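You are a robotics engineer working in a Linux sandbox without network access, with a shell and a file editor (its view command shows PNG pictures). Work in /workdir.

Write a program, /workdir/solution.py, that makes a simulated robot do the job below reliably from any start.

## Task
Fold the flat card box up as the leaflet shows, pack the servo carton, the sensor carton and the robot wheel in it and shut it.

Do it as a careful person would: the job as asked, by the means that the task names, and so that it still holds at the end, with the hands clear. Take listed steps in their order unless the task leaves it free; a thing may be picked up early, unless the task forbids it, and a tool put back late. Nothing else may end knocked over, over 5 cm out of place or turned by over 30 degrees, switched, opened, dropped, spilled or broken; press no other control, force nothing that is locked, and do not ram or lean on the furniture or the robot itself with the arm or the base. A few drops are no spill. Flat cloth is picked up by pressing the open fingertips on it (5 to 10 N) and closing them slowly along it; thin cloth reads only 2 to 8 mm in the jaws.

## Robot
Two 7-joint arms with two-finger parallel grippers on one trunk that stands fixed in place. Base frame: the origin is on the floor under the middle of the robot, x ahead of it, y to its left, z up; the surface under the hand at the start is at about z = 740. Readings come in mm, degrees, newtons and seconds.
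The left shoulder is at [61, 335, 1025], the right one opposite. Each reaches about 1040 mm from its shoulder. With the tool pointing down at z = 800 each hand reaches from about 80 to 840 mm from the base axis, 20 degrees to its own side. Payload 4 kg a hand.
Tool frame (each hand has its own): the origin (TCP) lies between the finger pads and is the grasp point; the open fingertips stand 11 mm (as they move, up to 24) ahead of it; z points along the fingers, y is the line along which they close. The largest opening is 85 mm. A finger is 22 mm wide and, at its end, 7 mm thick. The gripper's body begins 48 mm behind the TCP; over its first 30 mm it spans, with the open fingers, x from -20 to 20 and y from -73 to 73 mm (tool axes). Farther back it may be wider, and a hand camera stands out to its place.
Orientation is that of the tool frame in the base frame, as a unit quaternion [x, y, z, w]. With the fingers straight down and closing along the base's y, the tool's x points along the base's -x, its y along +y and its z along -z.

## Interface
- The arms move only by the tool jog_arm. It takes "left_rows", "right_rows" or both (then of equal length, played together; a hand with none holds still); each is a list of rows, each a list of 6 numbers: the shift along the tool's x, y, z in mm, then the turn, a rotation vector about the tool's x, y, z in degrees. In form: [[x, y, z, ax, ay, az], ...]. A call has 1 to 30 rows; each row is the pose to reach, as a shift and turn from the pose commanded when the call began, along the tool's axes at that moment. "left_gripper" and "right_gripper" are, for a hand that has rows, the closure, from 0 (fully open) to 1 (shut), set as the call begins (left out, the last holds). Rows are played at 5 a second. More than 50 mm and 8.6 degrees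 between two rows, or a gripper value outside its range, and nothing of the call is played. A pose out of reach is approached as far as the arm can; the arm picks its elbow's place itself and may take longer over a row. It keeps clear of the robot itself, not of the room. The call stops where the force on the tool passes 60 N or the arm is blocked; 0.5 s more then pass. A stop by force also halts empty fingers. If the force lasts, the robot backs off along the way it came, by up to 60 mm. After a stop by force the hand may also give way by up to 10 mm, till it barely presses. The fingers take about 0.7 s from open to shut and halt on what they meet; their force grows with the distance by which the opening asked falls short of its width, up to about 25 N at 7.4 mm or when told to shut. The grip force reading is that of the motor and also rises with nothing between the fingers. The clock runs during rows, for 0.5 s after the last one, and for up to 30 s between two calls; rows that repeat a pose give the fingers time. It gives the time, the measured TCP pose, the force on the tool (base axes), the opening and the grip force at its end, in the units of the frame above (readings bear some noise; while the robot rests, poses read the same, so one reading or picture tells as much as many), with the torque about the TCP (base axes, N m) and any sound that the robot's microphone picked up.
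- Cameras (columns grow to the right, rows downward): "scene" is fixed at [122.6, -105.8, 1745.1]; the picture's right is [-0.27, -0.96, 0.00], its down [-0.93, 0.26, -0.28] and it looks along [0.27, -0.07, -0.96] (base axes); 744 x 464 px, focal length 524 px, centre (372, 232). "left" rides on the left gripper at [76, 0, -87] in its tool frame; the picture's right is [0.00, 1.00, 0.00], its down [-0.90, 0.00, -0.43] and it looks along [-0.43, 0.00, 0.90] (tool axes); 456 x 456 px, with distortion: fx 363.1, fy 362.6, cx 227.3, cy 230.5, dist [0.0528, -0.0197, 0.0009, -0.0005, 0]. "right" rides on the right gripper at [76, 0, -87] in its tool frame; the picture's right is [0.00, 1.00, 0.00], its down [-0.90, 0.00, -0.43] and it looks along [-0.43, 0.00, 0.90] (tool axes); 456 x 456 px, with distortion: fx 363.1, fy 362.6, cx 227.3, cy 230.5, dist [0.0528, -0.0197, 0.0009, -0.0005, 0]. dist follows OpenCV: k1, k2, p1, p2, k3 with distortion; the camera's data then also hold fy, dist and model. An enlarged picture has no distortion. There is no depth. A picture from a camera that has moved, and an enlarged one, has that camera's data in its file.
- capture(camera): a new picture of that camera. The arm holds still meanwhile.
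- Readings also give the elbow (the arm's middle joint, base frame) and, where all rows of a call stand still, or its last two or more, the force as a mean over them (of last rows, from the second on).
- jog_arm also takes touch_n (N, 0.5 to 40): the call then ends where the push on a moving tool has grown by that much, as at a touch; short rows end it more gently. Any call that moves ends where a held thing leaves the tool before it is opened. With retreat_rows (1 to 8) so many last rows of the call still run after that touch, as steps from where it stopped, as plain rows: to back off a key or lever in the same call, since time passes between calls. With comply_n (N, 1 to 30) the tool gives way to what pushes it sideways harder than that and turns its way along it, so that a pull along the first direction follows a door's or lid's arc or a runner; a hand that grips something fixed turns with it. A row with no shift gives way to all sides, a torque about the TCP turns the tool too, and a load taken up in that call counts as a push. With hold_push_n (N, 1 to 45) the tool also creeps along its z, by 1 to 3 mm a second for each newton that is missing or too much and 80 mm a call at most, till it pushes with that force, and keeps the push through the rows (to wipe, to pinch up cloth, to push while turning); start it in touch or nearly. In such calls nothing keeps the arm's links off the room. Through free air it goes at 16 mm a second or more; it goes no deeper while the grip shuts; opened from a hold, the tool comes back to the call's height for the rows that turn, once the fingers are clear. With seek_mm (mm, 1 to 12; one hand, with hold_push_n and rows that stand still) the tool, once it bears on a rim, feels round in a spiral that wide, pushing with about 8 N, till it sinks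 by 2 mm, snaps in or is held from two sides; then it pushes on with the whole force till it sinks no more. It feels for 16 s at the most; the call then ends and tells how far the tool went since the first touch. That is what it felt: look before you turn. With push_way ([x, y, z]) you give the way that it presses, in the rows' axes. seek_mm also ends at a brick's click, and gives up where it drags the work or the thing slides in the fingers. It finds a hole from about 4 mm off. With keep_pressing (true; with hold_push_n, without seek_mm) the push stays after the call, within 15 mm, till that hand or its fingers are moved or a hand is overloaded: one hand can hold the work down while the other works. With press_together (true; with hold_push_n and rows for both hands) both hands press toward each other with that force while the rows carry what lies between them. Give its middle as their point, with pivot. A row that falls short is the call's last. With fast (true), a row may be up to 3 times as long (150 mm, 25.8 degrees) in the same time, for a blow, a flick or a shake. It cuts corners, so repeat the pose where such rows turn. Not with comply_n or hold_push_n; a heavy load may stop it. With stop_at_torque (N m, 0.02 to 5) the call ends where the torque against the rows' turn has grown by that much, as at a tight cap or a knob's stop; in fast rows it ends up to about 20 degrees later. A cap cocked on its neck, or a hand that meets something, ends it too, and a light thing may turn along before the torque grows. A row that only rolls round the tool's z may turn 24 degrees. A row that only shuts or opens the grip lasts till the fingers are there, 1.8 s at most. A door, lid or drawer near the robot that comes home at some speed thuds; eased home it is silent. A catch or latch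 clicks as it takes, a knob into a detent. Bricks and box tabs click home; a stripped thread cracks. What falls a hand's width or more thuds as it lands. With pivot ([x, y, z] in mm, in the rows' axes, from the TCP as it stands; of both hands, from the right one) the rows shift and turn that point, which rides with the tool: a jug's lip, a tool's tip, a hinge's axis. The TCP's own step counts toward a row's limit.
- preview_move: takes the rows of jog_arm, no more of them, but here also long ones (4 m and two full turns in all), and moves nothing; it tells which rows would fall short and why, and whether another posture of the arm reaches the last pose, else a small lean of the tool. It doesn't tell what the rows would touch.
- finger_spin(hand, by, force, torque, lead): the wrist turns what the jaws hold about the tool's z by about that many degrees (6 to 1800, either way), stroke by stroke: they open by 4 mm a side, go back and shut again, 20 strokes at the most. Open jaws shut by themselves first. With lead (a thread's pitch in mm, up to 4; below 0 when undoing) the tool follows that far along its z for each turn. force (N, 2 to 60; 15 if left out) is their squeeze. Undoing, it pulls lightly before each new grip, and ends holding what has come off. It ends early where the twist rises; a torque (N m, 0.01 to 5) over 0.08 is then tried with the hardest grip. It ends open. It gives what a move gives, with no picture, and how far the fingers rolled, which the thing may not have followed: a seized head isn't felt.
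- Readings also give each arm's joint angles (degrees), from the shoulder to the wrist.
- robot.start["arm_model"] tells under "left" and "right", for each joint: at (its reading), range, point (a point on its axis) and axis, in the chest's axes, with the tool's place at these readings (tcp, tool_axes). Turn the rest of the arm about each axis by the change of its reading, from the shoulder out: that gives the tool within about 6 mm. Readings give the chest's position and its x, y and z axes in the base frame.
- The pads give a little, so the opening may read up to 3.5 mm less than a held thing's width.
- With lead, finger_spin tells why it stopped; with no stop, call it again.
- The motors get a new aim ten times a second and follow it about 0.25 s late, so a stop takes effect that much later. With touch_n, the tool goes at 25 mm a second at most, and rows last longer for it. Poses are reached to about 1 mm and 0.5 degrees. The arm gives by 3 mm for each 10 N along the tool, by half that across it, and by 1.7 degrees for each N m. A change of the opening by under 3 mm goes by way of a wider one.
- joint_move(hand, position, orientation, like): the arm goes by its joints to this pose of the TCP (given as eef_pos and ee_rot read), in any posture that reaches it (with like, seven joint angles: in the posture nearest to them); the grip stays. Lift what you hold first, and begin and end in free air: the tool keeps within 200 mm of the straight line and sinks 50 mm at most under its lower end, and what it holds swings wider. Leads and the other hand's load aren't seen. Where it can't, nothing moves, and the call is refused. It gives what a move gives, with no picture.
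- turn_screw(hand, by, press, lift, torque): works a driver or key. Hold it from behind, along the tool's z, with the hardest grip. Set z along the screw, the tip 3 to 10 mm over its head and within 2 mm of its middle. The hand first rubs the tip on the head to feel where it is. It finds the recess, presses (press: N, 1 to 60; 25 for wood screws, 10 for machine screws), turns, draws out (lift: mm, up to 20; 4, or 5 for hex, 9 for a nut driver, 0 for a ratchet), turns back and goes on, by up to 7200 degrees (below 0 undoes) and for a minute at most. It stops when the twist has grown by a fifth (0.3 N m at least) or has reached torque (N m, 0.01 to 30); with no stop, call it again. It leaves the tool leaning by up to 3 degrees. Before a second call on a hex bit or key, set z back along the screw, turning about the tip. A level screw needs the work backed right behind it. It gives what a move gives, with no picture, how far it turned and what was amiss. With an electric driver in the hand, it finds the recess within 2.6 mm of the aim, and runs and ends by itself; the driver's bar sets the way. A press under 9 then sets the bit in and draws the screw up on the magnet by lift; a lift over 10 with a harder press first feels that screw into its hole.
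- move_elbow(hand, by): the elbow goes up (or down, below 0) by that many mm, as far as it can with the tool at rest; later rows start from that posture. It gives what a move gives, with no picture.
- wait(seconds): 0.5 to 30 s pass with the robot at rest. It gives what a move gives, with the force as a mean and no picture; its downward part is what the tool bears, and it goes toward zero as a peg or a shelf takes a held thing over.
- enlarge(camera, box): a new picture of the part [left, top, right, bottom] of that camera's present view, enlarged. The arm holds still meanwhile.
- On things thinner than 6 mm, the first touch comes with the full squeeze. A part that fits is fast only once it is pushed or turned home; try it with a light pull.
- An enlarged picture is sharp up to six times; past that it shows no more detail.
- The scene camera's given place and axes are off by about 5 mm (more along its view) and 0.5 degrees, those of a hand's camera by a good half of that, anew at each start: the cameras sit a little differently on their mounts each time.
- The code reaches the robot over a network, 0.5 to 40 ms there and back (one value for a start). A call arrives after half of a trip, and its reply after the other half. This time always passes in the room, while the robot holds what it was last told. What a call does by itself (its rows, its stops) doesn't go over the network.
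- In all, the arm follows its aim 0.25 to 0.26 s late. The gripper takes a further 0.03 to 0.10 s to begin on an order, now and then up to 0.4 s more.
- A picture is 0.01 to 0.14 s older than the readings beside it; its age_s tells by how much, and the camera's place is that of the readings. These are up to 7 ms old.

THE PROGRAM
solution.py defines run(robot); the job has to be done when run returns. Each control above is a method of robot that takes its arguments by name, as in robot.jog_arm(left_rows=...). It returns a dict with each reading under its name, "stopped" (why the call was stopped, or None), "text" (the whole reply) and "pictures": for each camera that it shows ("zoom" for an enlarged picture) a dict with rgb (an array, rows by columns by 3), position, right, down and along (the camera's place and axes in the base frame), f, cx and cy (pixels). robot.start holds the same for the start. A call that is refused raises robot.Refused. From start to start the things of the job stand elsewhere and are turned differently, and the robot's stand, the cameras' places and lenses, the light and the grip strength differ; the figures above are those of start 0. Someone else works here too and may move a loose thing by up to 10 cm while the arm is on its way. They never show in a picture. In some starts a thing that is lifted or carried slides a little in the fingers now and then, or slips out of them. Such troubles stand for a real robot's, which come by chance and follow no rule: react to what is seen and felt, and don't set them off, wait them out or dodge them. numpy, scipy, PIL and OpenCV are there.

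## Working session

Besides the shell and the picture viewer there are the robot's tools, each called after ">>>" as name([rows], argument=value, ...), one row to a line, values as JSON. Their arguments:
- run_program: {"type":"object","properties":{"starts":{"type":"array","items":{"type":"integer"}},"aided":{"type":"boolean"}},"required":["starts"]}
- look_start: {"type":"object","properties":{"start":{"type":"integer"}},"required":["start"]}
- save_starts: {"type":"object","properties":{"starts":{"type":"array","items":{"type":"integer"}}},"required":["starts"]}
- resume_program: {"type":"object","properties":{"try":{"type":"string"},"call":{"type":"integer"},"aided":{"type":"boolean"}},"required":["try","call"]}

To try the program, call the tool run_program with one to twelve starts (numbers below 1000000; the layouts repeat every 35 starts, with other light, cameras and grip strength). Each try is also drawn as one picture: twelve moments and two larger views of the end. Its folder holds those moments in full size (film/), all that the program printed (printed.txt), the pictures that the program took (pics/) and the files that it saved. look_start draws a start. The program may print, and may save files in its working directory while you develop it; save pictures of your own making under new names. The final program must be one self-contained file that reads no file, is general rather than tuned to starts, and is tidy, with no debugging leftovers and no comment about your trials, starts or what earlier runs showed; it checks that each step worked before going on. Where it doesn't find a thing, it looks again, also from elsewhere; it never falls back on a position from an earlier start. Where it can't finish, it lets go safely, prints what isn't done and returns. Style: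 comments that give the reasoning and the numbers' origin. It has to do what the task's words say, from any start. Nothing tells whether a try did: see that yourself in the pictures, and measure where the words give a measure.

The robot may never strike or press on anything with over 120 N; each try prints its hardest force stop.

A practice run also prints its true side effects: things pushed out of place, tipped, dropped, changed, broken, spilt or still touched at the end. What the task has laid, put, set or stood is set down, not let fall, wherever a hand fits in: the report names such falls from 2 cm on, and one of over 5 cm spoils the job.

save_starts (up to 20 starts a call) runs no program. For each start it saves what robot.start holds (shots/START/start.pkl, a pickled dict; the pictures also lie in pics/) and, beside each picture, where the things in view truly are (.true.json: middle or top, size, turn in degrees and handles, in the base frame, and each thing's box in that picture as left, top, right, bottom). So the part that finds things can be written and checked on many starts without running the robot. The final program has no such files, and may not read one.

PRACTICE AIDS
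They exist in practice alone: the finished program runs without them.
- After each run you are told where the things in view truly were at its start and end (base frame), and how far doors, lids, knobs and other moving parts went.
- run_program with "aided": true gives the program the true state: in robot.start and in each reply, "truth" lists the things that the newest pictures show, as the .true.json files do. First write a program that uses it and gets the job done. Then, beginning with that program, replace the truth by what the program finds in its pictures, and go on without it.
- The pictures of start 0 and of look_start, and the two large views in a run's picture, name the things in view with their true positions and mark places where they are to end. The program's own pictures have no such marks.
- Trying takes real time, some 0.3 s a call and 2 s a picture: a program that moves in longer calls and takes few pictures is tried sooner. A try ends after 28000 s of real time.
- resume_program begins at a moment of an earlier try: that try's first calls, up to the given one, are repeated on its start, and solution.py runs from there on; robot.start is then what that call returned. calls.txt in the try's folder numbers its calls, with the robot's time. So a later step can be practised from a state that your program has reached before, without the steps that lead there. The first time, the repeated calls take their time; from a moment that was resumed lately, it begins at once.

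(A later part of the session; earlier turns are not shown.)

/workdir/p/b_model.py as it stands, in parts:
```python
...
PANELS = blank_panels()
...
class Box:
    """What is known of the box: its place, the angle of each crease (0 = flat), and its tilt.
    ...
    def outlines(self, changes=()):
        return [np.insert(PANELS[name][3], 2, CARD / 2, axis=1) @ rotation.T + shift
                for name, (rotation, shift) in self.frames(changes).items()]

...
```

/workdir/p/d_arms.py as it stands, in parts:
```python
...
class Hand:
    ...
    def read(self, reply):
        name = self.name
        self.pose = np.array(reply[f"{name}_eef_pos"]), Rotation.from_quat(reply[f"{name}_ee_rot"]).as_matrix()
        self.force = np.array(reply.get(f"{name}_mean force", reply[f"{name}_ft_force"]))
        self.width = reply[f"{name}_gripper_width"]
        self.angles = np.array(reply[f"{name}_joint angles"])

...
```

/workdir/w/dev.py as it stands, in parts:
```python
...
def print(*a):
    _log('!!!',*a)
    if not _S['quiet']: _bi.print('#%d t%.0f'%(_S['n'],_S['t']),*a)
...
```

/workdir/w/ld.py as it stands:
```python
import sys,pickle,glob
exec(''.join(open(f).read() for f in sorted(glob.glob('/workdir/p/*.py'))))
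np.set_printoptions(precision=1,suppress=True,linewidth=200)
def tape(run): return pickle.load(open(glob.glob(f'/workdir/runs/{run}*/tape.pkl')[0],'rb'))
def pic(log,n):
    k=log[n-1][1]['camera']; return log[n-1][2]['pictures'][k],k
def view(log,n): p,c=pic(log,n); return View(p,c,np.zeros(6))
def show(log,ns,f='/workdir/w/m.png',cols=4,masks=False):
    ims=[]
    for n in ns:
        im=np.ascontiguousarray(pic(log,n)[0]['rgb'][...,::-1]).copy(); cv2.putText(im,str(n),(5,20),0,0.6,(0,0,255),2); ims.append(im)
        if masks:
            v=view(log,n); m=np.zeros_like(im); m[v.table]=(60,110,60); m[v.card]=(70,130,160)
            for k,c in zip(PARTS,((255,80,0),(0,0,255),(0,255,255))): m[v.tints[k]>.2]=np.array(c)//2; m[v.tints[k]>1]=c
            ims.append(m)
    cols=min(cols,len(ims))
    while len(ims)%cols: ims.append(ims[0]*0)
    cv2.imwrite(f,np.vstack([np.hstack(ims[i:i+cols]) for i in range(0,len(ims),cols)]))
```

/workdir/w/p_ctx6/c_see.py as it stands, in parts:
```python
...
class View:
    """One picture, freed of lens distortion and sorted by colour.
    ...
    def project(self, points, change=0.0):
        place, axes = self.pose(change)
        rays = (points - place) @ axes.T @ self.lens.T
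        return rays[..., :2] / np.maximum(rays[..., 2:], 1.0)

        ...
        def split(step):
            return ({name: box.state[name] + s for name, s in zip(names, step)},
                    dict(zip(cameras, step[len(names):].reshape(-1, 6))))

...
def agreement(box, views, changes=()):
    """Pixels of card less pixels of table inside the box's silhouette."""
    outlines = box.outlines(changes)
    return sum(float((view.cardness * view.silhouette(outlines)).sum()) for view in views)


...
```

```bash
cd /workdir; for f in runs/051*/log.txt; do grep -A60 "fold the ears in" $f | grep -m1 "== look" | sed "s|^|${f:14:2} |" | cut -c1-4,55-170; done; cat w/tl.py; grep -l -E "wt (2|3|6)[0-9]/" runs/051*/log.txt
```

```text
35 =2] q 1.0 ns 82/82 nbe 87/90 nfe 78/90 fs 79/78 fbe 89/91 ffe 90/89 ser[-0.7 -6.2]
36 = 0.3] q 0.99 ns 80/80 nbe 91/92 nfe 59/89 fs 80/79 fbe 91/92 ffe 85/90
38 =2] q 1.0 ns 80/80 nbe 89/91 nfe 90/91 fs 80/79 fbe 92/90 ffe 89/89
39 =4] q 1.0 ns 80/80 nbe 92/91 nfe 92/90 fs 79/78 fbe 89/90 ffe 90/89
42 =q 1.0 ns 81/80 nbe 89/90 nfe 88/90 fs 80/79 fbe 89/90 ffe 89/90
43 =2] q 1.0 ns 81/80 nbe 92/91 nfe 91/90 fs 79/78 fbe 89/90 ffe 90/90
44 = ] q 0.99 ns 79/78 nbe 91/94 nfe 90/91 fs 80/79 fbe 83/84 ffe 89/88
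45 = 0.6] q 1.0 ns 80/80 nbe 92/91 nfe 90/90 fs 79/78 fbe 89/90 ffe 89/90 rob[-1.1 -4.2]
46 =-0. ] q 1.0 ns 80/80 nbe 91/91 nfe 90/90 fs 80/79 fbe 89/91 ffe 91/89
47 =-0.2] q 1.0 ns 80/80 nbe 91/91 nfe 92/91 fs 80/79 fbe 89/91 ffe 90/89
48 =3] q 1.0 ns 81/80 nbe 90/89 nfe 87/90 fs 78/78 fbe 89/91 ffe 90/90
65 =1] q 1.0 ns 81/80 nbe 92/91 nfe 91/90 fs 78/77 fbe 89/91 ffe 90/90
# tl.py RUNGLOB [thr]: rerun recorded looks with the present code, starting from the true state before
exec(open('/workdir/w/ld.py').read())
thr=float(sys.argv[2]) if len(sys.argv)>2 else 6
class A:
    def __init__(s,log,rec): s.log,s.n,s.m=log,rec['n'],rec['mounts']; s.hands=['left','right']
    def view(s,c): s.n+=1; p,k=pic(s.log,s.n); return View(p,k,s.m[k].copy())
    def swing(s,*a): raise Snag('lookout')
_f=fit_box; Q=[0]
def fit_box(*a,**k): Q[0]=_f(*a,**k); return Q[0]
for r in sorted(glob.glob(f'/workdir/runs/{sys.argv[1]}/looks.pkl')):
    st,log=pickle.load(open(r.replace('looks','tape'),'rb')); L=pickle.load(open(r,'rb')); worst=np.zeros(3); qs=[]; prev=None
    for rec in L:
        sc=Scene(A(log,rec)); sc.note_parts=lambda v:None; sc.box=Box((0,0,0)); sc.box.state.update(rec['known'])
        if prev: sc.box.state.update(prev['truth'])
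        prev=rec
        try: sc.look(*rec['goals'])
        except Snag as e: print(r[14:-10],rec['n'],e); continue
        b=sc.box; e=np.r_[b.pose[:2]-rec['tpose'][:2],wrap(b.pose[2]-rec['tpose'][2])]; worst=np.maximum(worst,abs(e)); qs.append(Q[0])
        bad=['%s %.0f/%.0f'%(n,b.state[n],rec['truth'].get(n,0)) for n in dict.fromkeys(n for g in rec['goals'] for n in g) if abs(b.state[n]-rec['truth'].get(n,0))>thr]
        if bad or abs(e).max()>2: print('  ',r[14:-10],rec['n'],e,'q%.2f'%Q[0],*bad)
    print(r[14:-10],'worst',worst,'min q %.2f'%min(qs))
runs/051_start35/log.txt
runs/051_start36/log.txt
runs/051_start43/log.txt
runs/051_start45/log.txt
```

```bash
cd /workdir; python3 - <<'E'
exec(open('/workdir/w/ld.py').read())
st,log=tape('051_start36'); L=pickle.load(open('runs/051_start36/looks.pkl','rb'))
rec=[r for r in L if r['goals'] and 'near front ear' in list(r['goals'][0])[0]][0]; n=rec['n']
ims=[]
for i in (n+1,n+2):
    p,k=pic(log,i); v=View(p,k,rec['mounts'][k]); im=cv2.undistort(np.ascontiguousarray(p['rgb']),v.lens,np.array(p['dist']))[...,::-1].copy()
    b=Box((0,0,0)); b.state.update(rec['est']); im=cv2.resize(im,None,fx=1.5,fy=1.5)
    for o in b.outlines(): cv2.polylines(im,[np.round(v.project(o)*1.5).astype(np.int32)],1,(0,255,255))
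    ims.append(im)
cv2.imwrite('w/m.png',np.hstack(ims))
E
```

```text
(no output)
```

View /workdir/w/m.png

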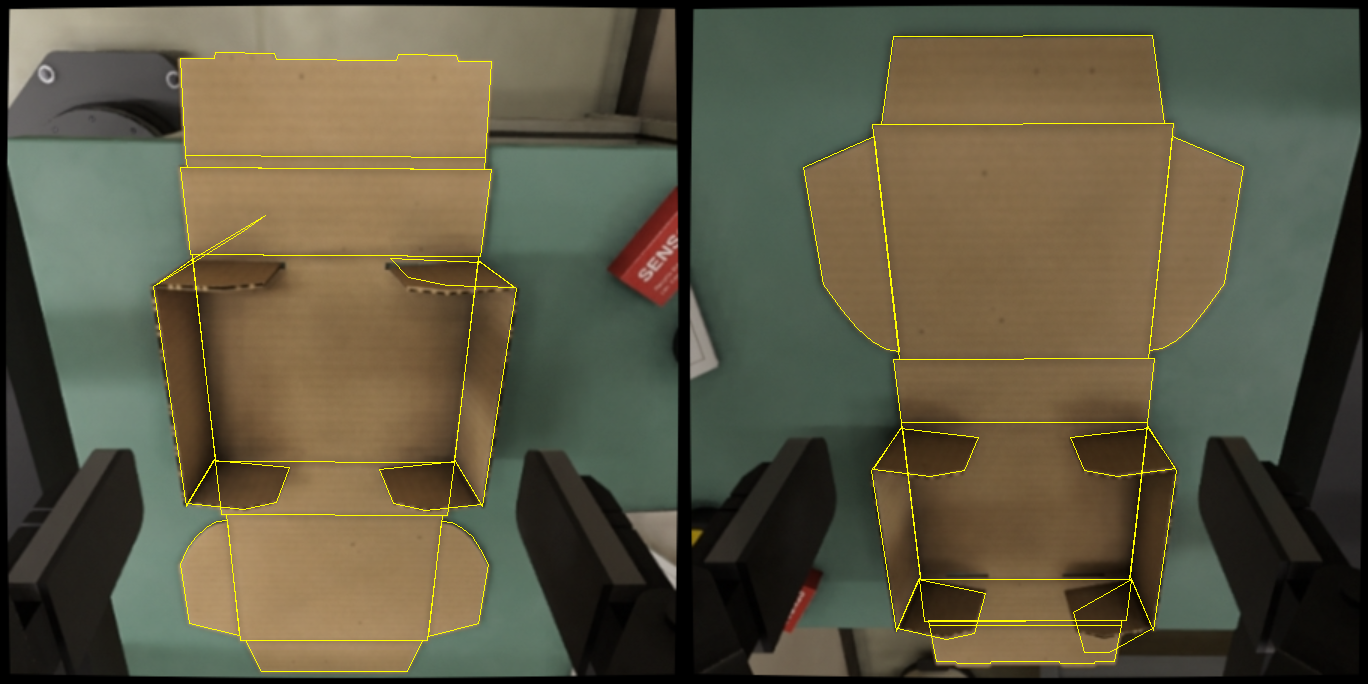

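```bash
cd /workdir; cat > w/te.py <<'E'
exec(open('/workdir/w/ld.py').read())
for r in sorted(glob.glob('/workdir/runs/05[1]*/looks.pkl')+glob.glob('/workdir/runs/049*/looks.pkl')):
    st,log=pickle.load(open(r.replace('looks','tape'),'rb')); L=pickle.load(open(r,'rb'))
    i=[k for k,x in enumerate(L) if x['goals'] and 'near front ear' in list(x['goals'][0])[0]][0]; out=[]
    for rec in (L[i-1],L[i]):
        V=[View(*pic(log,rec['n']+j),None) for j in (1,2)]
        for v in V: v.mount=rec['mounts'][v.camera]
        b=Box((0,0,0)); b.state.update(rec['est']); b.state.update({k:v for k,v in rec['truth'].items()})
        o=[]
        for ear in [k for k in PANELS if 'ear' in k.split()]:
            a=np.array([agreement(b,V,{ear:x}) for x in (-35,-10,14,39,63,88)]); a-=a[-1]
            o.append('%4d'%a[0] if rec is not L[i] else '%4d/%d'%(a[:4].max(),a[4]))
        out.append(' '.join(o))
    print(r[-12:-10],' | '.join(out))
E
python3 w/te.py
```

```text
15 1666 2071 1340 1639 | -147/-77 -218/-64 -161/-81 -447/-69
22 1664 1870 1452 1744 | -145/-78 -323/-68 -164/-85 -461/-85
25 1605 1777 1690 1853 | -148/-84 -320/-68 -167/-89 -392/-60
31 1567 1734 1429 1539 | -159/-85 -360/-77 -159/-92 -429/-79
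33 1736 1835 1591 1842 | -119/-48 -265/-41 -166/-92 -410/-84
34 1679 1879 1496 1701 | -164/-89  249/33 -169/-90 -375/-56
35 1604 1627 1651 1928 | -133/-62 -261/-55 -152/-75 -417/-78
36 1563 1778 1730 1926 | -140/-69   40/77 -147/-80 -257/-40
38 1681 1834 1733 1793 | -146/-72 -360/-63 -161/-87 -349/-63
39 1685 1797 1791 1997 | -152/-82 -340/-65 -163/-86 -419/-76
42 1699 1987 1607 1809 | -135/-66 -278/-63 -151/-75 -345/-65
43 1574 1738 1782 1970 | -149/-73 -345/-65 -165/-87 -427/-67
44 1793 2098 1415 1789 | -167/-93 -295/-20 -104/-30 -391/-69
45 1723 1823 1723 1977 | -148/-75 -329/-62 -171/-88 -385/-51
46 1597 1775 1762 2090 | -149/-74 -343/-69 -173/-93 -410/-69
47 1559 1791 1737 1681 | -141/-68 -321/-69 -158/-85 -357/-61
48 1642 2007 1684 1885 | -144/-75 -293/-69 -162/-85 -394/-71
65 1668 1747 1680 1925 | -144/-74 -371/-75 -170/-94 -478/-85
```

```bash
cd /workdir && ls && wc -l p/*.py
```

```text
p
pics
runs
shots
solution.py
start0
w
   82 p/a_head.py
  117 p/b_model.py
  226 p/c_see.py
  241 p/d_arms.py
  217 p/e_plan.py
   92 p/f_scene.py
  145 p/g_carry.py
  397 p/h_fold.py
   96 p/i_run.py
 1613 total
```

```bash
cd /workdir && cat p/a_head.py p/b_model.py
```

```text
"""Fold a flat card mailer box, pack two cartons and a wheel in it, and shut the lid.

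The job goes like this:
  1. Look over the table, set aside the parts that are in the way, and slide the flat blank to a
     place where both arms reach all of it.
  2. Fold it in the leaflet's order. One shut gripper pins the card down while the other works as
     a finger. Card springs back to a little over half of the angle it was bent to, so a panel that
     has to stand upright by itself is first bent nearly flat the other way.
  3. Pack the three parts, swing the lid over, tuck its flap in and press it shut.

Lengths are in mm, angles in degrees, forces in N. The box frame has its origin on the table under
the middle of the box's floor; x runs across the blank, y toward the lid, z up. At the working
place +x is the side near the robot, the left hand has the front end and the right hand the lid.
"""
import re
from collections import namedtuple
from contextlib import contextmanager
from functools import partial

import cv2
import numpy as np
from scipy.optimize import least_squares
from scipy.spatial.transform import Rotation

TABLE_Z = 740.0  # height of the table top, from the task
CARD = 3.0       # thickness of the card; the creases hinge in its middle


class Snag(Exception):
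    """One go at a step went wrong; the step may be tried again."""


# ---------------------------------------------------------------- small geometry

def vec(*values):
    return np.array(values, float)


def heading(degrees):
    """Cosine and sine of an angle, as a vector."""
    return vec(np.cos(np.radians(degrees)), np.sin(np.radians(degrees)))


def wrap(degrees):
    return (degrees + 180.0) % 360.0 - 180.0


def excess(values):
    """Sum of the positive values along the last axis."""
    return np.maximum(values, 0).sum(axis=-1)


def turn(axis, degrees):
    """Rotation matrix about an axis."""
    axis = np.asarray(axis, float)
    return cv2.Rodrigues(axis / np.linalg.norm(axis) * np.radians(degrees))[0]


def placed(points, pose):
    """Points (x, y) of a thing's own frame, for the thing at pose (x, y, yaw) or at many poses."""
    (px, py), (x, y, yaw) = np.asarray(points, float).T, np.moveaxis(np.asarray(pose, float), -1, 0)[..., None]
    c, s = heading(yaw)
    return np.stack([x + c * px - s * py, y + s * px + c * py], axis=-1)


def gap(pose, other):
    """How far apart two poses of the box are; a degree moves its ends by about 3 mm."""
    return max(np.linalg.norm(pose[:2] - other[:2]), 3 * abs(wrap(pose[2] - other[2])))


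def rectangle(x0, x1, y0, y1):
    return np.array([(x0, y0), (x1, y0), (x1, y1), (x0, y1)], float)


def filled(shape, polygons):
    """Mask of polygons given in pixels, drawn to a sixteenth of a pixel."""
    mask = np.zeros(shape, np.uint8)
    for polygon in polygons:
        cv2.fillPoly(mask, [np.round(np.clip(polygon, -4000, 4000) * 16).astype(np.int32)], 1, shift=4)
    return mask


# ---------------------------------------------------------------- the box and the parts

# Creases and edges of the blank in the box frame, measured on top views of it.
HALF_WIDTH = 91.5   # floor's middle to the side creases
HALF_DEPTH = 81.5   # floor's middle to the front and back creases
WALL = 53.2         # height of a wall, crease to crease
WALL_TOP = WALL + CARD
EAR_CREASE = 78.2
FRONT_EDGE = 192.0  # floor's middle to the inner wall's free edge, between its tabs
LID_CREASE = HALF_DEPTH + WALL
LID_HALF_WIDTH = 87.3
FLAP_CREASE = 287.7
WING = 44.4         # crease to free edge
FLAP = 44.8


def blank_panels():
    """name: (parent, a point of the crease, the way from there to the free edge, outline)."""
    def mirrored(half):
        return np.array(half + [(-x, y) for x, y in half[::-1]], float)

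    side = np.array([(91.5, -78.5), (144.7, -78.5), (144.7, 78.5), (91.5, 78.5)])
    ear = np.array([(94.5, 78.2), (142.5, 78.2), (142.5, 118), (132.5, 137.7), (94.5, 137.7)])
    wing = np.array([(87.3, 141), (96, 142.5), (105, 148.5), (114, 158), (123, 172), (131.7, 190),
                     (131.7, 264), (87.3, 281)])
    panels = {
        "floor": (None, None, None, mirrored([(91.5, -81.5), (91.5, 81.5)])),
        "front wall": ("floor", (0, -HALF_DEPTH), (0, -1), mirrored([(92.7, -81.5), (92.7, -134.7)])),
        "wall top": ("front wall", (0, -134.7), (0, -1), mirrored([(88.5, -134.7), (88.5, -141.4)])),
        "inner wall": ("wall top", (0, -141.4), (0, -1), mirrored(
            [(88.5, -141.4), (85.5, -192), (67, -192), (66, -195), (34, -195), (33, -192)])),
        "back wall": ("floor", (0, HALF_DEPTH), (0, 1), mirrored([(91.5, 81.5), (91.5, 134.7)])),
        "lid": ("back wall", (0, LID_CREASE), (0, 1), mirrored([(87.3, 134.7), (87.3, 287.7)])),
        "flap": ("lid", (0, FLAP_CREASE), (0, 1), mirrored([(82.3, 287.7), (70.5, 332.5)])),
    }
    for name, sx in (("near", 1), ("far", -1)):
        panels[f"{name} side"] = ("floor", (sx * HALF_WIDTH, 0), (sx, 0), side * (sx, 1))
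        panels[f"{name} wing"] = ("lid", (sx * LID_HALF_WIDTH, 0), (sx, 0), wing * (sx, 1))
        for end, sy in (("back", 1), ("front", -1)):
            panels[f"{name} {end} ear"] = (f"{name} side", (0, sy * EAR_CREASE), (0, sy), ear * (sx, sy))
    return panels


PANELS = blank_panels()
FLAT_BLANK = [outline for _, _, _, outline in PANELS.values()]

# Length, width and height of the parts, measured on pictures of them.
PARTS = {"servo carton": (58.0, 44.0, 24.0), "sensor carton": (62.0, 36.0, 20.0),
         "robot wheel": (55.0, 55.0, 20.0)}
WHEEL = "robot wheel"
HUB_RADIUS = 21.0  # the wheel is found by its yellow hub; its tyre is as dark as a shadow


def edge_samples(outline, spacing=7.0):
    """Points along an outline, each with a second one 1 mm on and a third on the card's face."""
    rows = []
    for a, b in zip(outline, np.roll(outline, -1, axis=0)):
        length = np.linalg.norm(b - a)
        for s in np.arange(spacing / 2, length - 2, spacing):
            p, q = a + (b - a) * s / length, a + (b - a) * (s + 1) / length
            rows.append([(*p, CARD / 2), (*q, CARD / 2), (*p, CARD)])
    return np.array(rows)


EDGE_SAMPLES = {name: edge_samples(panel[3]) for name, panel in PANELS.items()}


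class Box:
    """What is known of the box: its place, the angle of each crease (0 = flat), and its tilt.

    Tilt is the angle by which the whole box is rocked back about the floor's back crease.
    """

    def __init__(self, pose):
        self.state = dict.fromkeys([*PANELS, "tilt"], 0.0)
        self.state.update(x=pose[0], y=pose[1], yaw=pose[2])

    @property
    def pose(self):
        return vec(self.state["x"], self.state["y"], self.state["yaw"])

    @property
    def origin(self):
        return vec(self.state["x"], self.state["y"], TABLE_Z)

    @property
    def axes(self):
        return turn((0, 0, 1), self.state["yaw"])

    def frames(self, changes=()):
        """For each panel the rotation and shift from the flat blank to the base frame."""
        state = {**self.state, **dict(changes)}

        def hinged(frame, point, way, angle):
            rotation, pivot = turn((way[1], -way[0], 0), angle), vec(*point, CARD / 2)
            return frame[0] @ rotation, frame[0] @ (pivot - rotation @ pivot) + frame[1]

        lying = turn((0, 0, 1), state["yaw"]), vec(state["x"], state["y"], TABLE_Z)
        frames = {"floor": hinged(lying, (0, HALF_DEPTH), (0, -1), state["tilt"])}
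        for name, (parent, point, way, _) in PANELS.items():
            if parent:
                frames[name] = hinged(frames[parent], point, way, state[name])
        return frames

    def outlines(self, changes=()):
        return [np.insert(PANELS[name][3], 2, CARD / 2, axis=1) @ rotation.T + shift
                for name, (rotation, shift) in self.frames(changes).items()]

    def raised(self):
        """The outlines of the panels that do not lie on the table, by name."""
        return {name: outline for name, outline in zip(PANELS, self.outlines()) if outline[:, 2].max() > TABLE_Z + 10}

    def edges(self, changes=()):
        return np.concatenate([EDGE_SAMPLES[name] @ rotation.T + shift
                               for name, (rotation, shift) in self.frames(changes).items()])
```

```bash
cd /workdir && cat p/c_see.py p/f_scene.py
```

```text
# ---------------------------------------------------------------- seeing

CELL = 4.0                    # size of a cell of the table map
MAP_CORNER = vec(-100, -900)  # the map covers all that the arms can reach ahead of the robot
MAP_SHAPE = (380, 320)        # rows run along y, columns along x
MAP_POINTS = np.dstack(np.meshgrid(np.arange(MAP_SHAPE[1]), np.arange(MAP_SHAPE[0]))) * CELL + MAP_CORNER


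def on_map(polygons):
    """Mask of the map's cells under polygons of the base frame."""
    return filled(MAP_SHAPE, [(polygon[:, :2] - MAP_CORNER) / CELL for polygon in polygons]) > 0


def distance_to(mask):
    """For each cell of the map, the distance to the nearest cell of the mask."""
    return np.minimum(cv2.distanceTransform((~mask).astype(np.uint8), cv2.DIST_L2, 5), 1000) * CELL


def read_map(values, points):
    cells = np.round((np.asarray(points)[..., :2] - MAP_CORNER) / CELL).astype(int)
    return values[np.clip(cells[..., 1], 0, MAP_SHAPE[0] - 1), np.clip(cells[..., 0], 0, MAP_SHAPE[1] - 1)]


class View:
    """One picture, freed of lens distortion and sorted by colour.

    mount is the camera's error on its mount: a shift along its own axes, then a turn about them.
    The views of a camera share that array, so they all gain when it is corrected.
    """

    def __init__(self, picture, camera, mount):
        self.camera, self.mount = camera, mount
        self.place = np.array(picture["position"], float)
        self.axes = np.array([picture["right"], picture["down"], picture["along"]], float)
        self.lens = np.array([[picture["f"], 0, picture["cx"]],
                              [0, picture.get("fy", picture["f"]), picture["cy"]], [0, 0, 1]], float)
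        rgb = np.ascontiguousarray(picture["rgb"])
        if picture.get("dist") is not None:
            rgb = cv2.undistort(rgb, self.lens, np.array(picture["dist"], float))
        self.shape = rgb.shape[:2]
        self.sort_colours(cv2.GaussianBlur(rgb.astype(np.float32), (0, 0), 0.7))

    def sort_colours(self, rgb):
        # Log ratios of the channels do not change with shade, and a colour cast only shifts them,
        # so they are taken relative to the green table. Card then lies at (0.43, 0.22); white, grey
        # and the floor have a second ratio under 0.1; the three parts lie far out on three sides.
        log = np.log(rgb + 3)
        red, green = log[..., 0] - log[..., 1], log[..., 1] - log[..., 2]
        lit = rgb.max(axis=2) > 30
        greenish = lit & (red - 0.7 * green < -0.22) & (green > -0.05) & (green < 0.35)
        seen = greenish.mean() > 0.01
        red = red - (np.median(red[greenish]) if seen else -0.22)
        green = green - (np.median(green[greenish]) if seen else 0.15)
        self.table = lit & (abs(red) < 0.13) & (abs(green) < 0.15)
        self.card = lit & (red > 0.32) & (red < 0.7) & (green > 0.12) & (green < 0.6) & (red - green < 0.33)
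        # How strongly a pixel has each part's colour: 0 is white, at (0.21, -0.1), and from 1 on it is sure.
        self.tints = {"servo carton": (lit & (red < 0.26)) * (-0.1 - green) / 0.28,
                      "sensor carton": (lit & (red > 0.25) & (green > -0.3)) * (red - green - 0.31) / 0.31,
                      WHEEL: (lit & (red > 0.15) & (red < 0.6)) * (green + 0.1) / 0.85}
        # +1 on card, -1 on the table and on other bright things, in between on the blurred border
        # of card and table, and 0 on what is dark, like the fingers, which may hide card.
        bright = rgb.max(axis=2) > 0.6 * np.median(rgb.max(axis=2)[greenish if seen else lit])
        near = np.ones((5, 5), np.uint8)
        border = lit & (cv2.dilate(self.card.astype(np.uint8), near) & cv2.dilate(self.table.astype(np.uint8), near) > 0)
        self.cardness = np.where(self.card | self.table | border, np.clip((red - 0.23) / 0.18, -1, 1),
                                 -1.0 * bright).astype(np.float32)

    def pose(self, change=0.0):
        """The camera's true place and axes."""
        mount = self.mount + change
        return self.place + mount[:3] @ self.axes, cv2.Rodrigues(np.radians(mount[3:]))[0] @ self.axes

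    def project(self, points, change=0.0):
        place, axes = self.pose(change)
        rays = (points - place) @ axes.T @ self.lens.T
        return rays[..., :2] / np.maximum(rays[..., 2:], 1.0)

    def cast(self, pixels, z):
        """Where the rays through these pixels meet a level plane."""
        place, axes = self.pose()
        rays = np.insert(np.asarray(pixels, float), 2, 1, axis=-1) @ np.linalg.inv(self.lens).T @ axes
        return (place + rays * (z - place[2]) / rays[..., 2:])[..., :2]

    @staticmethod
    def read(image, pixels):
        pixels = np.clip(pixels, -99, 9999).astype(np.float32)
        return cv2.remap(image.astype(np.float32), pixels[..., 0], pixels[..., 1], cv2.INTER_LINEAR)

    def from_above(self, image):
        """An image of this view laid on the map of the table."""
        return self.read(image, self.project(np.insert(MAP_POINTS, 2, TABLE_Z, axis=2)))

    def silhouette(self, outlines):
        return filled(self.shape, [self.project(outline) for outline in outlines])

    def match_edges(self, box, reach):
        """Pair the box's expected silhouette with the card's border against the table.

        Gives the edge samples that were found, their outward normals in the picture, and how far
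        along its normal each should lie. reach is how far to search, in pixels.
        """
        pixels = self.project(box.edges())
        at, along = pixels[:, 0], pixels[:, 1] - pixels[:, 0]
        normal = along[:, ::-1] * (1, -1) / (np.linalg.norm(along, axis=1, keepdims=True) + 1e-9)

        def across(image, steps):
            return self.read(image, at[:, None] + normal[:, None] * np.asarray(steps)[:, None])

        # On the silhouette there is card to one side and none for a good way to the other.
        covered = across(self.silhouette(box.outlines()), (-8, -5, -2.5, 2.5, 5, 8)) > 0.5
        outward = (covered[:, 2] & ~covered[:, 3:].any(axis=1)) * 1 - (covered[:, 3] & ~covered[:, :3].any(axis=1))
        normal = normal * outward[:, None]
        steps = np.arange(-reach - 4, reach + 5)
        profile = across(self.cardness, steps)
        inside = sum(profile[:, k:k + 2 * reach + 1] for k in (0, 1, 2)) / 3
        outside = sum(profile[:, k:k + 2 * reach + 1] for k in (6, 7, 8)) / 3
        crossing = (inside > 0.55) & (outside < -0.55)
        best = np.argmax(np.where(crossing, 100 - abs(steps[4:-4]), 0), axis=1)
        found = np.flatnonzero(crossing.any(axis=1) & (outward != 0))
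        # Within the nine pixels round a crossing, the share of card says where the border lies.
        window = np.take_along_axis(profile, best[:, None] + np.arange(9), axis=1)
        high, low = window.max(axis=1), window.min(axis=1)
        border = steps[best] - 0.5 + (window - low[:, None]).sum(axis=1) / (high - low + 1e-6)
        thickness = abs(((pixels[:, 2] - at) * normal).sum(axis=1))
        return found, normal[found], ((at * normal).sum(axis=1) + border - thickness)[found]


def fit_box(box, views, loose=(), calibrate=False):
    """Fit the box's place and the loose angles to the views; with calibrate, the mounts too.

    Gives the share of the expected silhouette's visible border that the fit explains.
    """
    names = ["x", "y", "yaw", *loose]
    cameras = sorted({view.camera for view in views}) if calibrate else []
    mounts = {view.camera: view.mount for view in views}
    # Weak priors keep what no view shows from drifting; the mounts' are the task's tolerances.
    spread = vec(60, 60, 20, *[15] * len(loose), *[3, 3, 3, 0.3, 0.3, 0.3] * len(cameras))
    moved = np.concatenate([np.zeros(len(names))] + [mounts[camera] for camera in cameras])
    for reach in (30, 20, 12, 7, 4, 4):
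        pairs = [(view, *view.match_edges(box, reach)) for view in views]

        def split(step):
            return ({name: box.state[name] + s for name, s in zip(names, step)},
                    dict(zip(cameras, step[len(names):].reshape(-1, 6))))

        def misses(step):
            changes, remount = split(step)
            points = box.edges(changes)[:, 0]
            return np.concatenate([(view.project(points[found], remount.get(view.camera, 0.0)) * normal).sum(axis=1) - goal
                                   for view, found, normal, goal in pairs])

        miss = misses(np.zeros(len(spread)))
        if len(miss) < 20:
            return 0.0
        slope = np.array([(misses(0.01 * unit) - miss) / 0.01 for unit in np.eye(len(spread))]).T
        step = np.zeros(len(spread))
        for _ in range(8):
            # Far misses are other edges and count less; neighbours err alike, hence the 0.25.
            weight = 0.25 / (1 + ((miss + slope @ step) / (reach / 4)) ** 2)
            step = -np.linalg.solve(slope.T * weight @ slope + np.diag(spread ** -2),
                                    slope.T * weight @ miss + moved / spread ** 2)
        changes, remount = split(step)
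        box.state.update(changes)
        for camera, change in remount.items():
            mounts[camera] += change
        moved += step
    close = sum(len(view.match_edges(box, 3)[0]) for view in views)
    return close / max(sum(len(view.match_edges(box, 30)[0]) for view in views), 40)


def agreement(box, views, changes=()):
    """Pixels of card less pixels of table inside the box's silhouette."""
    outlines = box.outlines(changes)
    return sum(float((view.cardness * view.silhouette(outlines)).sum()) for view in views)


def search_box(views, outlines, yaws):
    """The pose at which outlines (box frame) cover most card and least table, and that share."""
    evidence = np.clip(sum(view.from_above(view.cardness) for view in views), -1, 1)
    radius = int(350 / CELL)  # the flap's corners are farthest from the box's origin
    best = (-np.inf, None)
    for yaw in yaws:
        stamp = filled((2 * radius + 1,) * 2, [placed(o, vec(0, 0, yaw)) / CELL + radius for o in outlines])
        score = cv2.filter2D(evidence, -1, stamp / np.float32(stamp.sum()), borderType=cv2.BORDER_CONSTANT)
        cell = np.unravel_index(np.argmax(score), MAP_SHAPE)
        if score[cell] > best[0]:
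            best = (float(score[cell]), vec(*MAP_POINTS[cell], yaw))
    return best[1], best[0]


def part_corners(name, pose):
    """Points whose hull is the coloured part of a carton or of the wheel."""
    length, width, height = PARTS[name]
    if name == WHEEL:
        return np.insert(HUB_RADIUS * heading(np.arange(0, 360, 10)).T + pose[:2], 2, TABLE_Z + height, axis=1)
    base = placed(rectangle(-length / 2, length / 2, -width / 2, width / 2), pose)
    return np.concatenate([np.insert(base, 2, z, axis=1) for z in (TABLE_Z, TABLE_Z + height)])


def spot_part(view, name):
    """Poses (x, y, yaw of the long side) of the blobs that fit this part, each with its misfit."""
    size, tint = PARTS[name], view.tints[name]
    # Glare washes a part out toward white, so paler blobs are tried too if they have a sure core.
    masks = [cv2.morphologyEx((tint > level).astype(np.uint8), cv2.MORPH_CLOSE, np.ones((7, 7), np.uint8)) for level in (1, 0.5, 0.2)]
    ways = heading(np.arange(0, 360, 7.5))
    spots = []
    for contour in [contour for mask in masks for contour in cv2.findContours(mask, cv2.RETR_LIST, cv2.CHAIN_APPROX_SIMPLE)[0]]:
        area = cv2.contourArea(contour)
        if area < 120 or (filled(view.shape, [contour[:, 0]]) & masks[0]).sum() < 0.1 * area:
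            continue
        hull = cv2.convexHull(contour)[:, 0].astype(float)
        middle, (a, b), yaw = cv2.minAreaRect(view.cast(hull, TABLE_Z + size[2]).astype(np.float32))
        if min(a, b) < 22 or max(a, b) > 110:  # plugs and leads have the same colours but are thin
            continue
        extent = (hull @ ways).max(axis=0) + 0.5

        def misses(pose):
            return (view.project(part_corners(name, pose)) @ ways).max(axis=0) - extent

        fit = min((least_squares(misses, (*middle, yaw + quarter), loss="soft_l1") for quarter in (0, 90)),
                  key=lambda result: result.cost)
        pixel = np.linalg.norm(view.place - (*middle, TABLE_Z)) / view.lens[0, 0]
        spots.append((fit.x, float(np.sqrt(np.mean(fit.fun ** 2)) * pixel)))
    return spots


# ---------------------------------------------------------------- keeping track of things

LOOK_HEIGHT = 254.0      # TCP over the table: clear of the open box, and half the blank fills a picture
LOOKOUT_HEIGHT = 410.0   # from here two pictures cover the table's width
# (hand, x, y, yaw of its camera). Each camera looks from two sides, which shows its mount's error.
LOOKOUTS = [("right", 330, -300, 180), ("left", 330, 150, 180), ("right", 450, -350, -90), ("left", 450, 130, 90)]
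MORE_LOOKOUTS = [("left", 480, 150, 0), ("left", 420, 100, -90), ("left", 400, 0, 180)]
GOOD_FIT = 0.6     # least share of the box's border that a fit must explain
PART_MISFIT = 4.5  # a part's blob fits within 3.5 mm, other things of its colour are off by 6 or more


class Scene:
    """What is known of the table, the box and the parts, and the looks that keep it up to date."""

    def __init__(self, arms):
        self.arms = arms
        self.box = self.table = None
        self.parts = {}
        self.in_sight = set()  # the parts that the latest look has shown

    def look_from(self, name, x, y, yaw):
        self.arms.swing(name, Spot(vec(x, y, TABLE_Z + LOOKOUT_HEIGHT), pointing_down(heading(yaw))))
        self.arms.stay(name, width=OPENING)
        return self.arms.view(name)

    def survey(self):
        """Find the blank and the parts, and map the table."""
        views = [self.look_from(*lookout) for lookout in LOOKOUTS]
        for lookout in [None] + MORE_LOOKOUTS:
            if lookout:
                views.append(self.look_from(*lookout))
            self.box = Box(search_box(views, FLAT_BLANK, range(-180, 180, 3))[0])
            if fit_box(self.box, views, calibrate=True) > GOOD_FIT and self.note_parts(views) == set(PARTS):
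                shoulders = {name: hand.shoulder for name, hand in self.arms.hands.items()}
                self.table = Table(views, self.box, self.parts, shoulders)
                return
        raise Snag("the blank or a part is not in sight")

    def note_parts(self, views):
        """Take up the poses of the parts that these views show, and give their names."""
        self.in_sight = set()
        for name in PARTS:
            spots = [spot for view in views for spot in spot_part(view, name)]
            pose, misfit = min(spots, key=lambda spot: spot[1], default=(None, np.inf))
            if misfit < PART_MISFIT:
                self.parts[name] = pose
                self.in_sight.add(name)
        return self.in_sight

    def search_part(self, name):
        for lookout in LOOKOUTS[1::2] + MORE_LOOKOUTS:
            if name in self.note_parts([self.look_from(*lookout)]):
                return
        raise Snag(f"the {name} is not in sight")

    def look(self, *goals):
        """Measure the box's place, and the creases named in goals, from where the hands are.

        Each goal is a set of angles that has just been worked toward; how far it has come is
        judged first, since a fit only finds what is near its start.
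        """
        box, views = self.box, [self.arms.view(name) for name in self.arms.hands]
        known = dict(box.state)

        def measure():
            for _ in range(3):  # the angles are judged anew if the box turns out to have moved
                before = box.pose
                for goal in goals:
                    stages = {share: {name: known[name] + share * (angle - known[name]) for name, angle in goal.items()}
                              for share in np.linspace(1, 0, 11)}
                    # Card hidden against card shows no difference; a little weight then favours the goal.
                    box.state.update(stages[max(stages, key=lambda share: agreement(box, views, stages[share]) + 150 * share)])
                quality = fit_box(box, views, list(dict.fromkeys(name for goal in goals for name in goal)))
                if gap(box.pose, before) < 4:
                    break
            return quality > GOOD_FIT

        def search():
            box.state.update(known, x=0, y=0, yaw=0)
            pose, _ = search_box(views, [outline[:, :2] for outline in box.outlines()], known["yaw"] + np.arange(-60, 61, 3))
            box.state.update(zip(("x", "y", "yaw"), pose))
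            return measure()

        if not (measure() or search()):
            views += [self.look_from(*lookout) for lookout in LOOKOUTS]
            if not search():
                box.state.update(known)
                raise Snag("the box is not in sight")
        self.note_parts(views)
        return views
```

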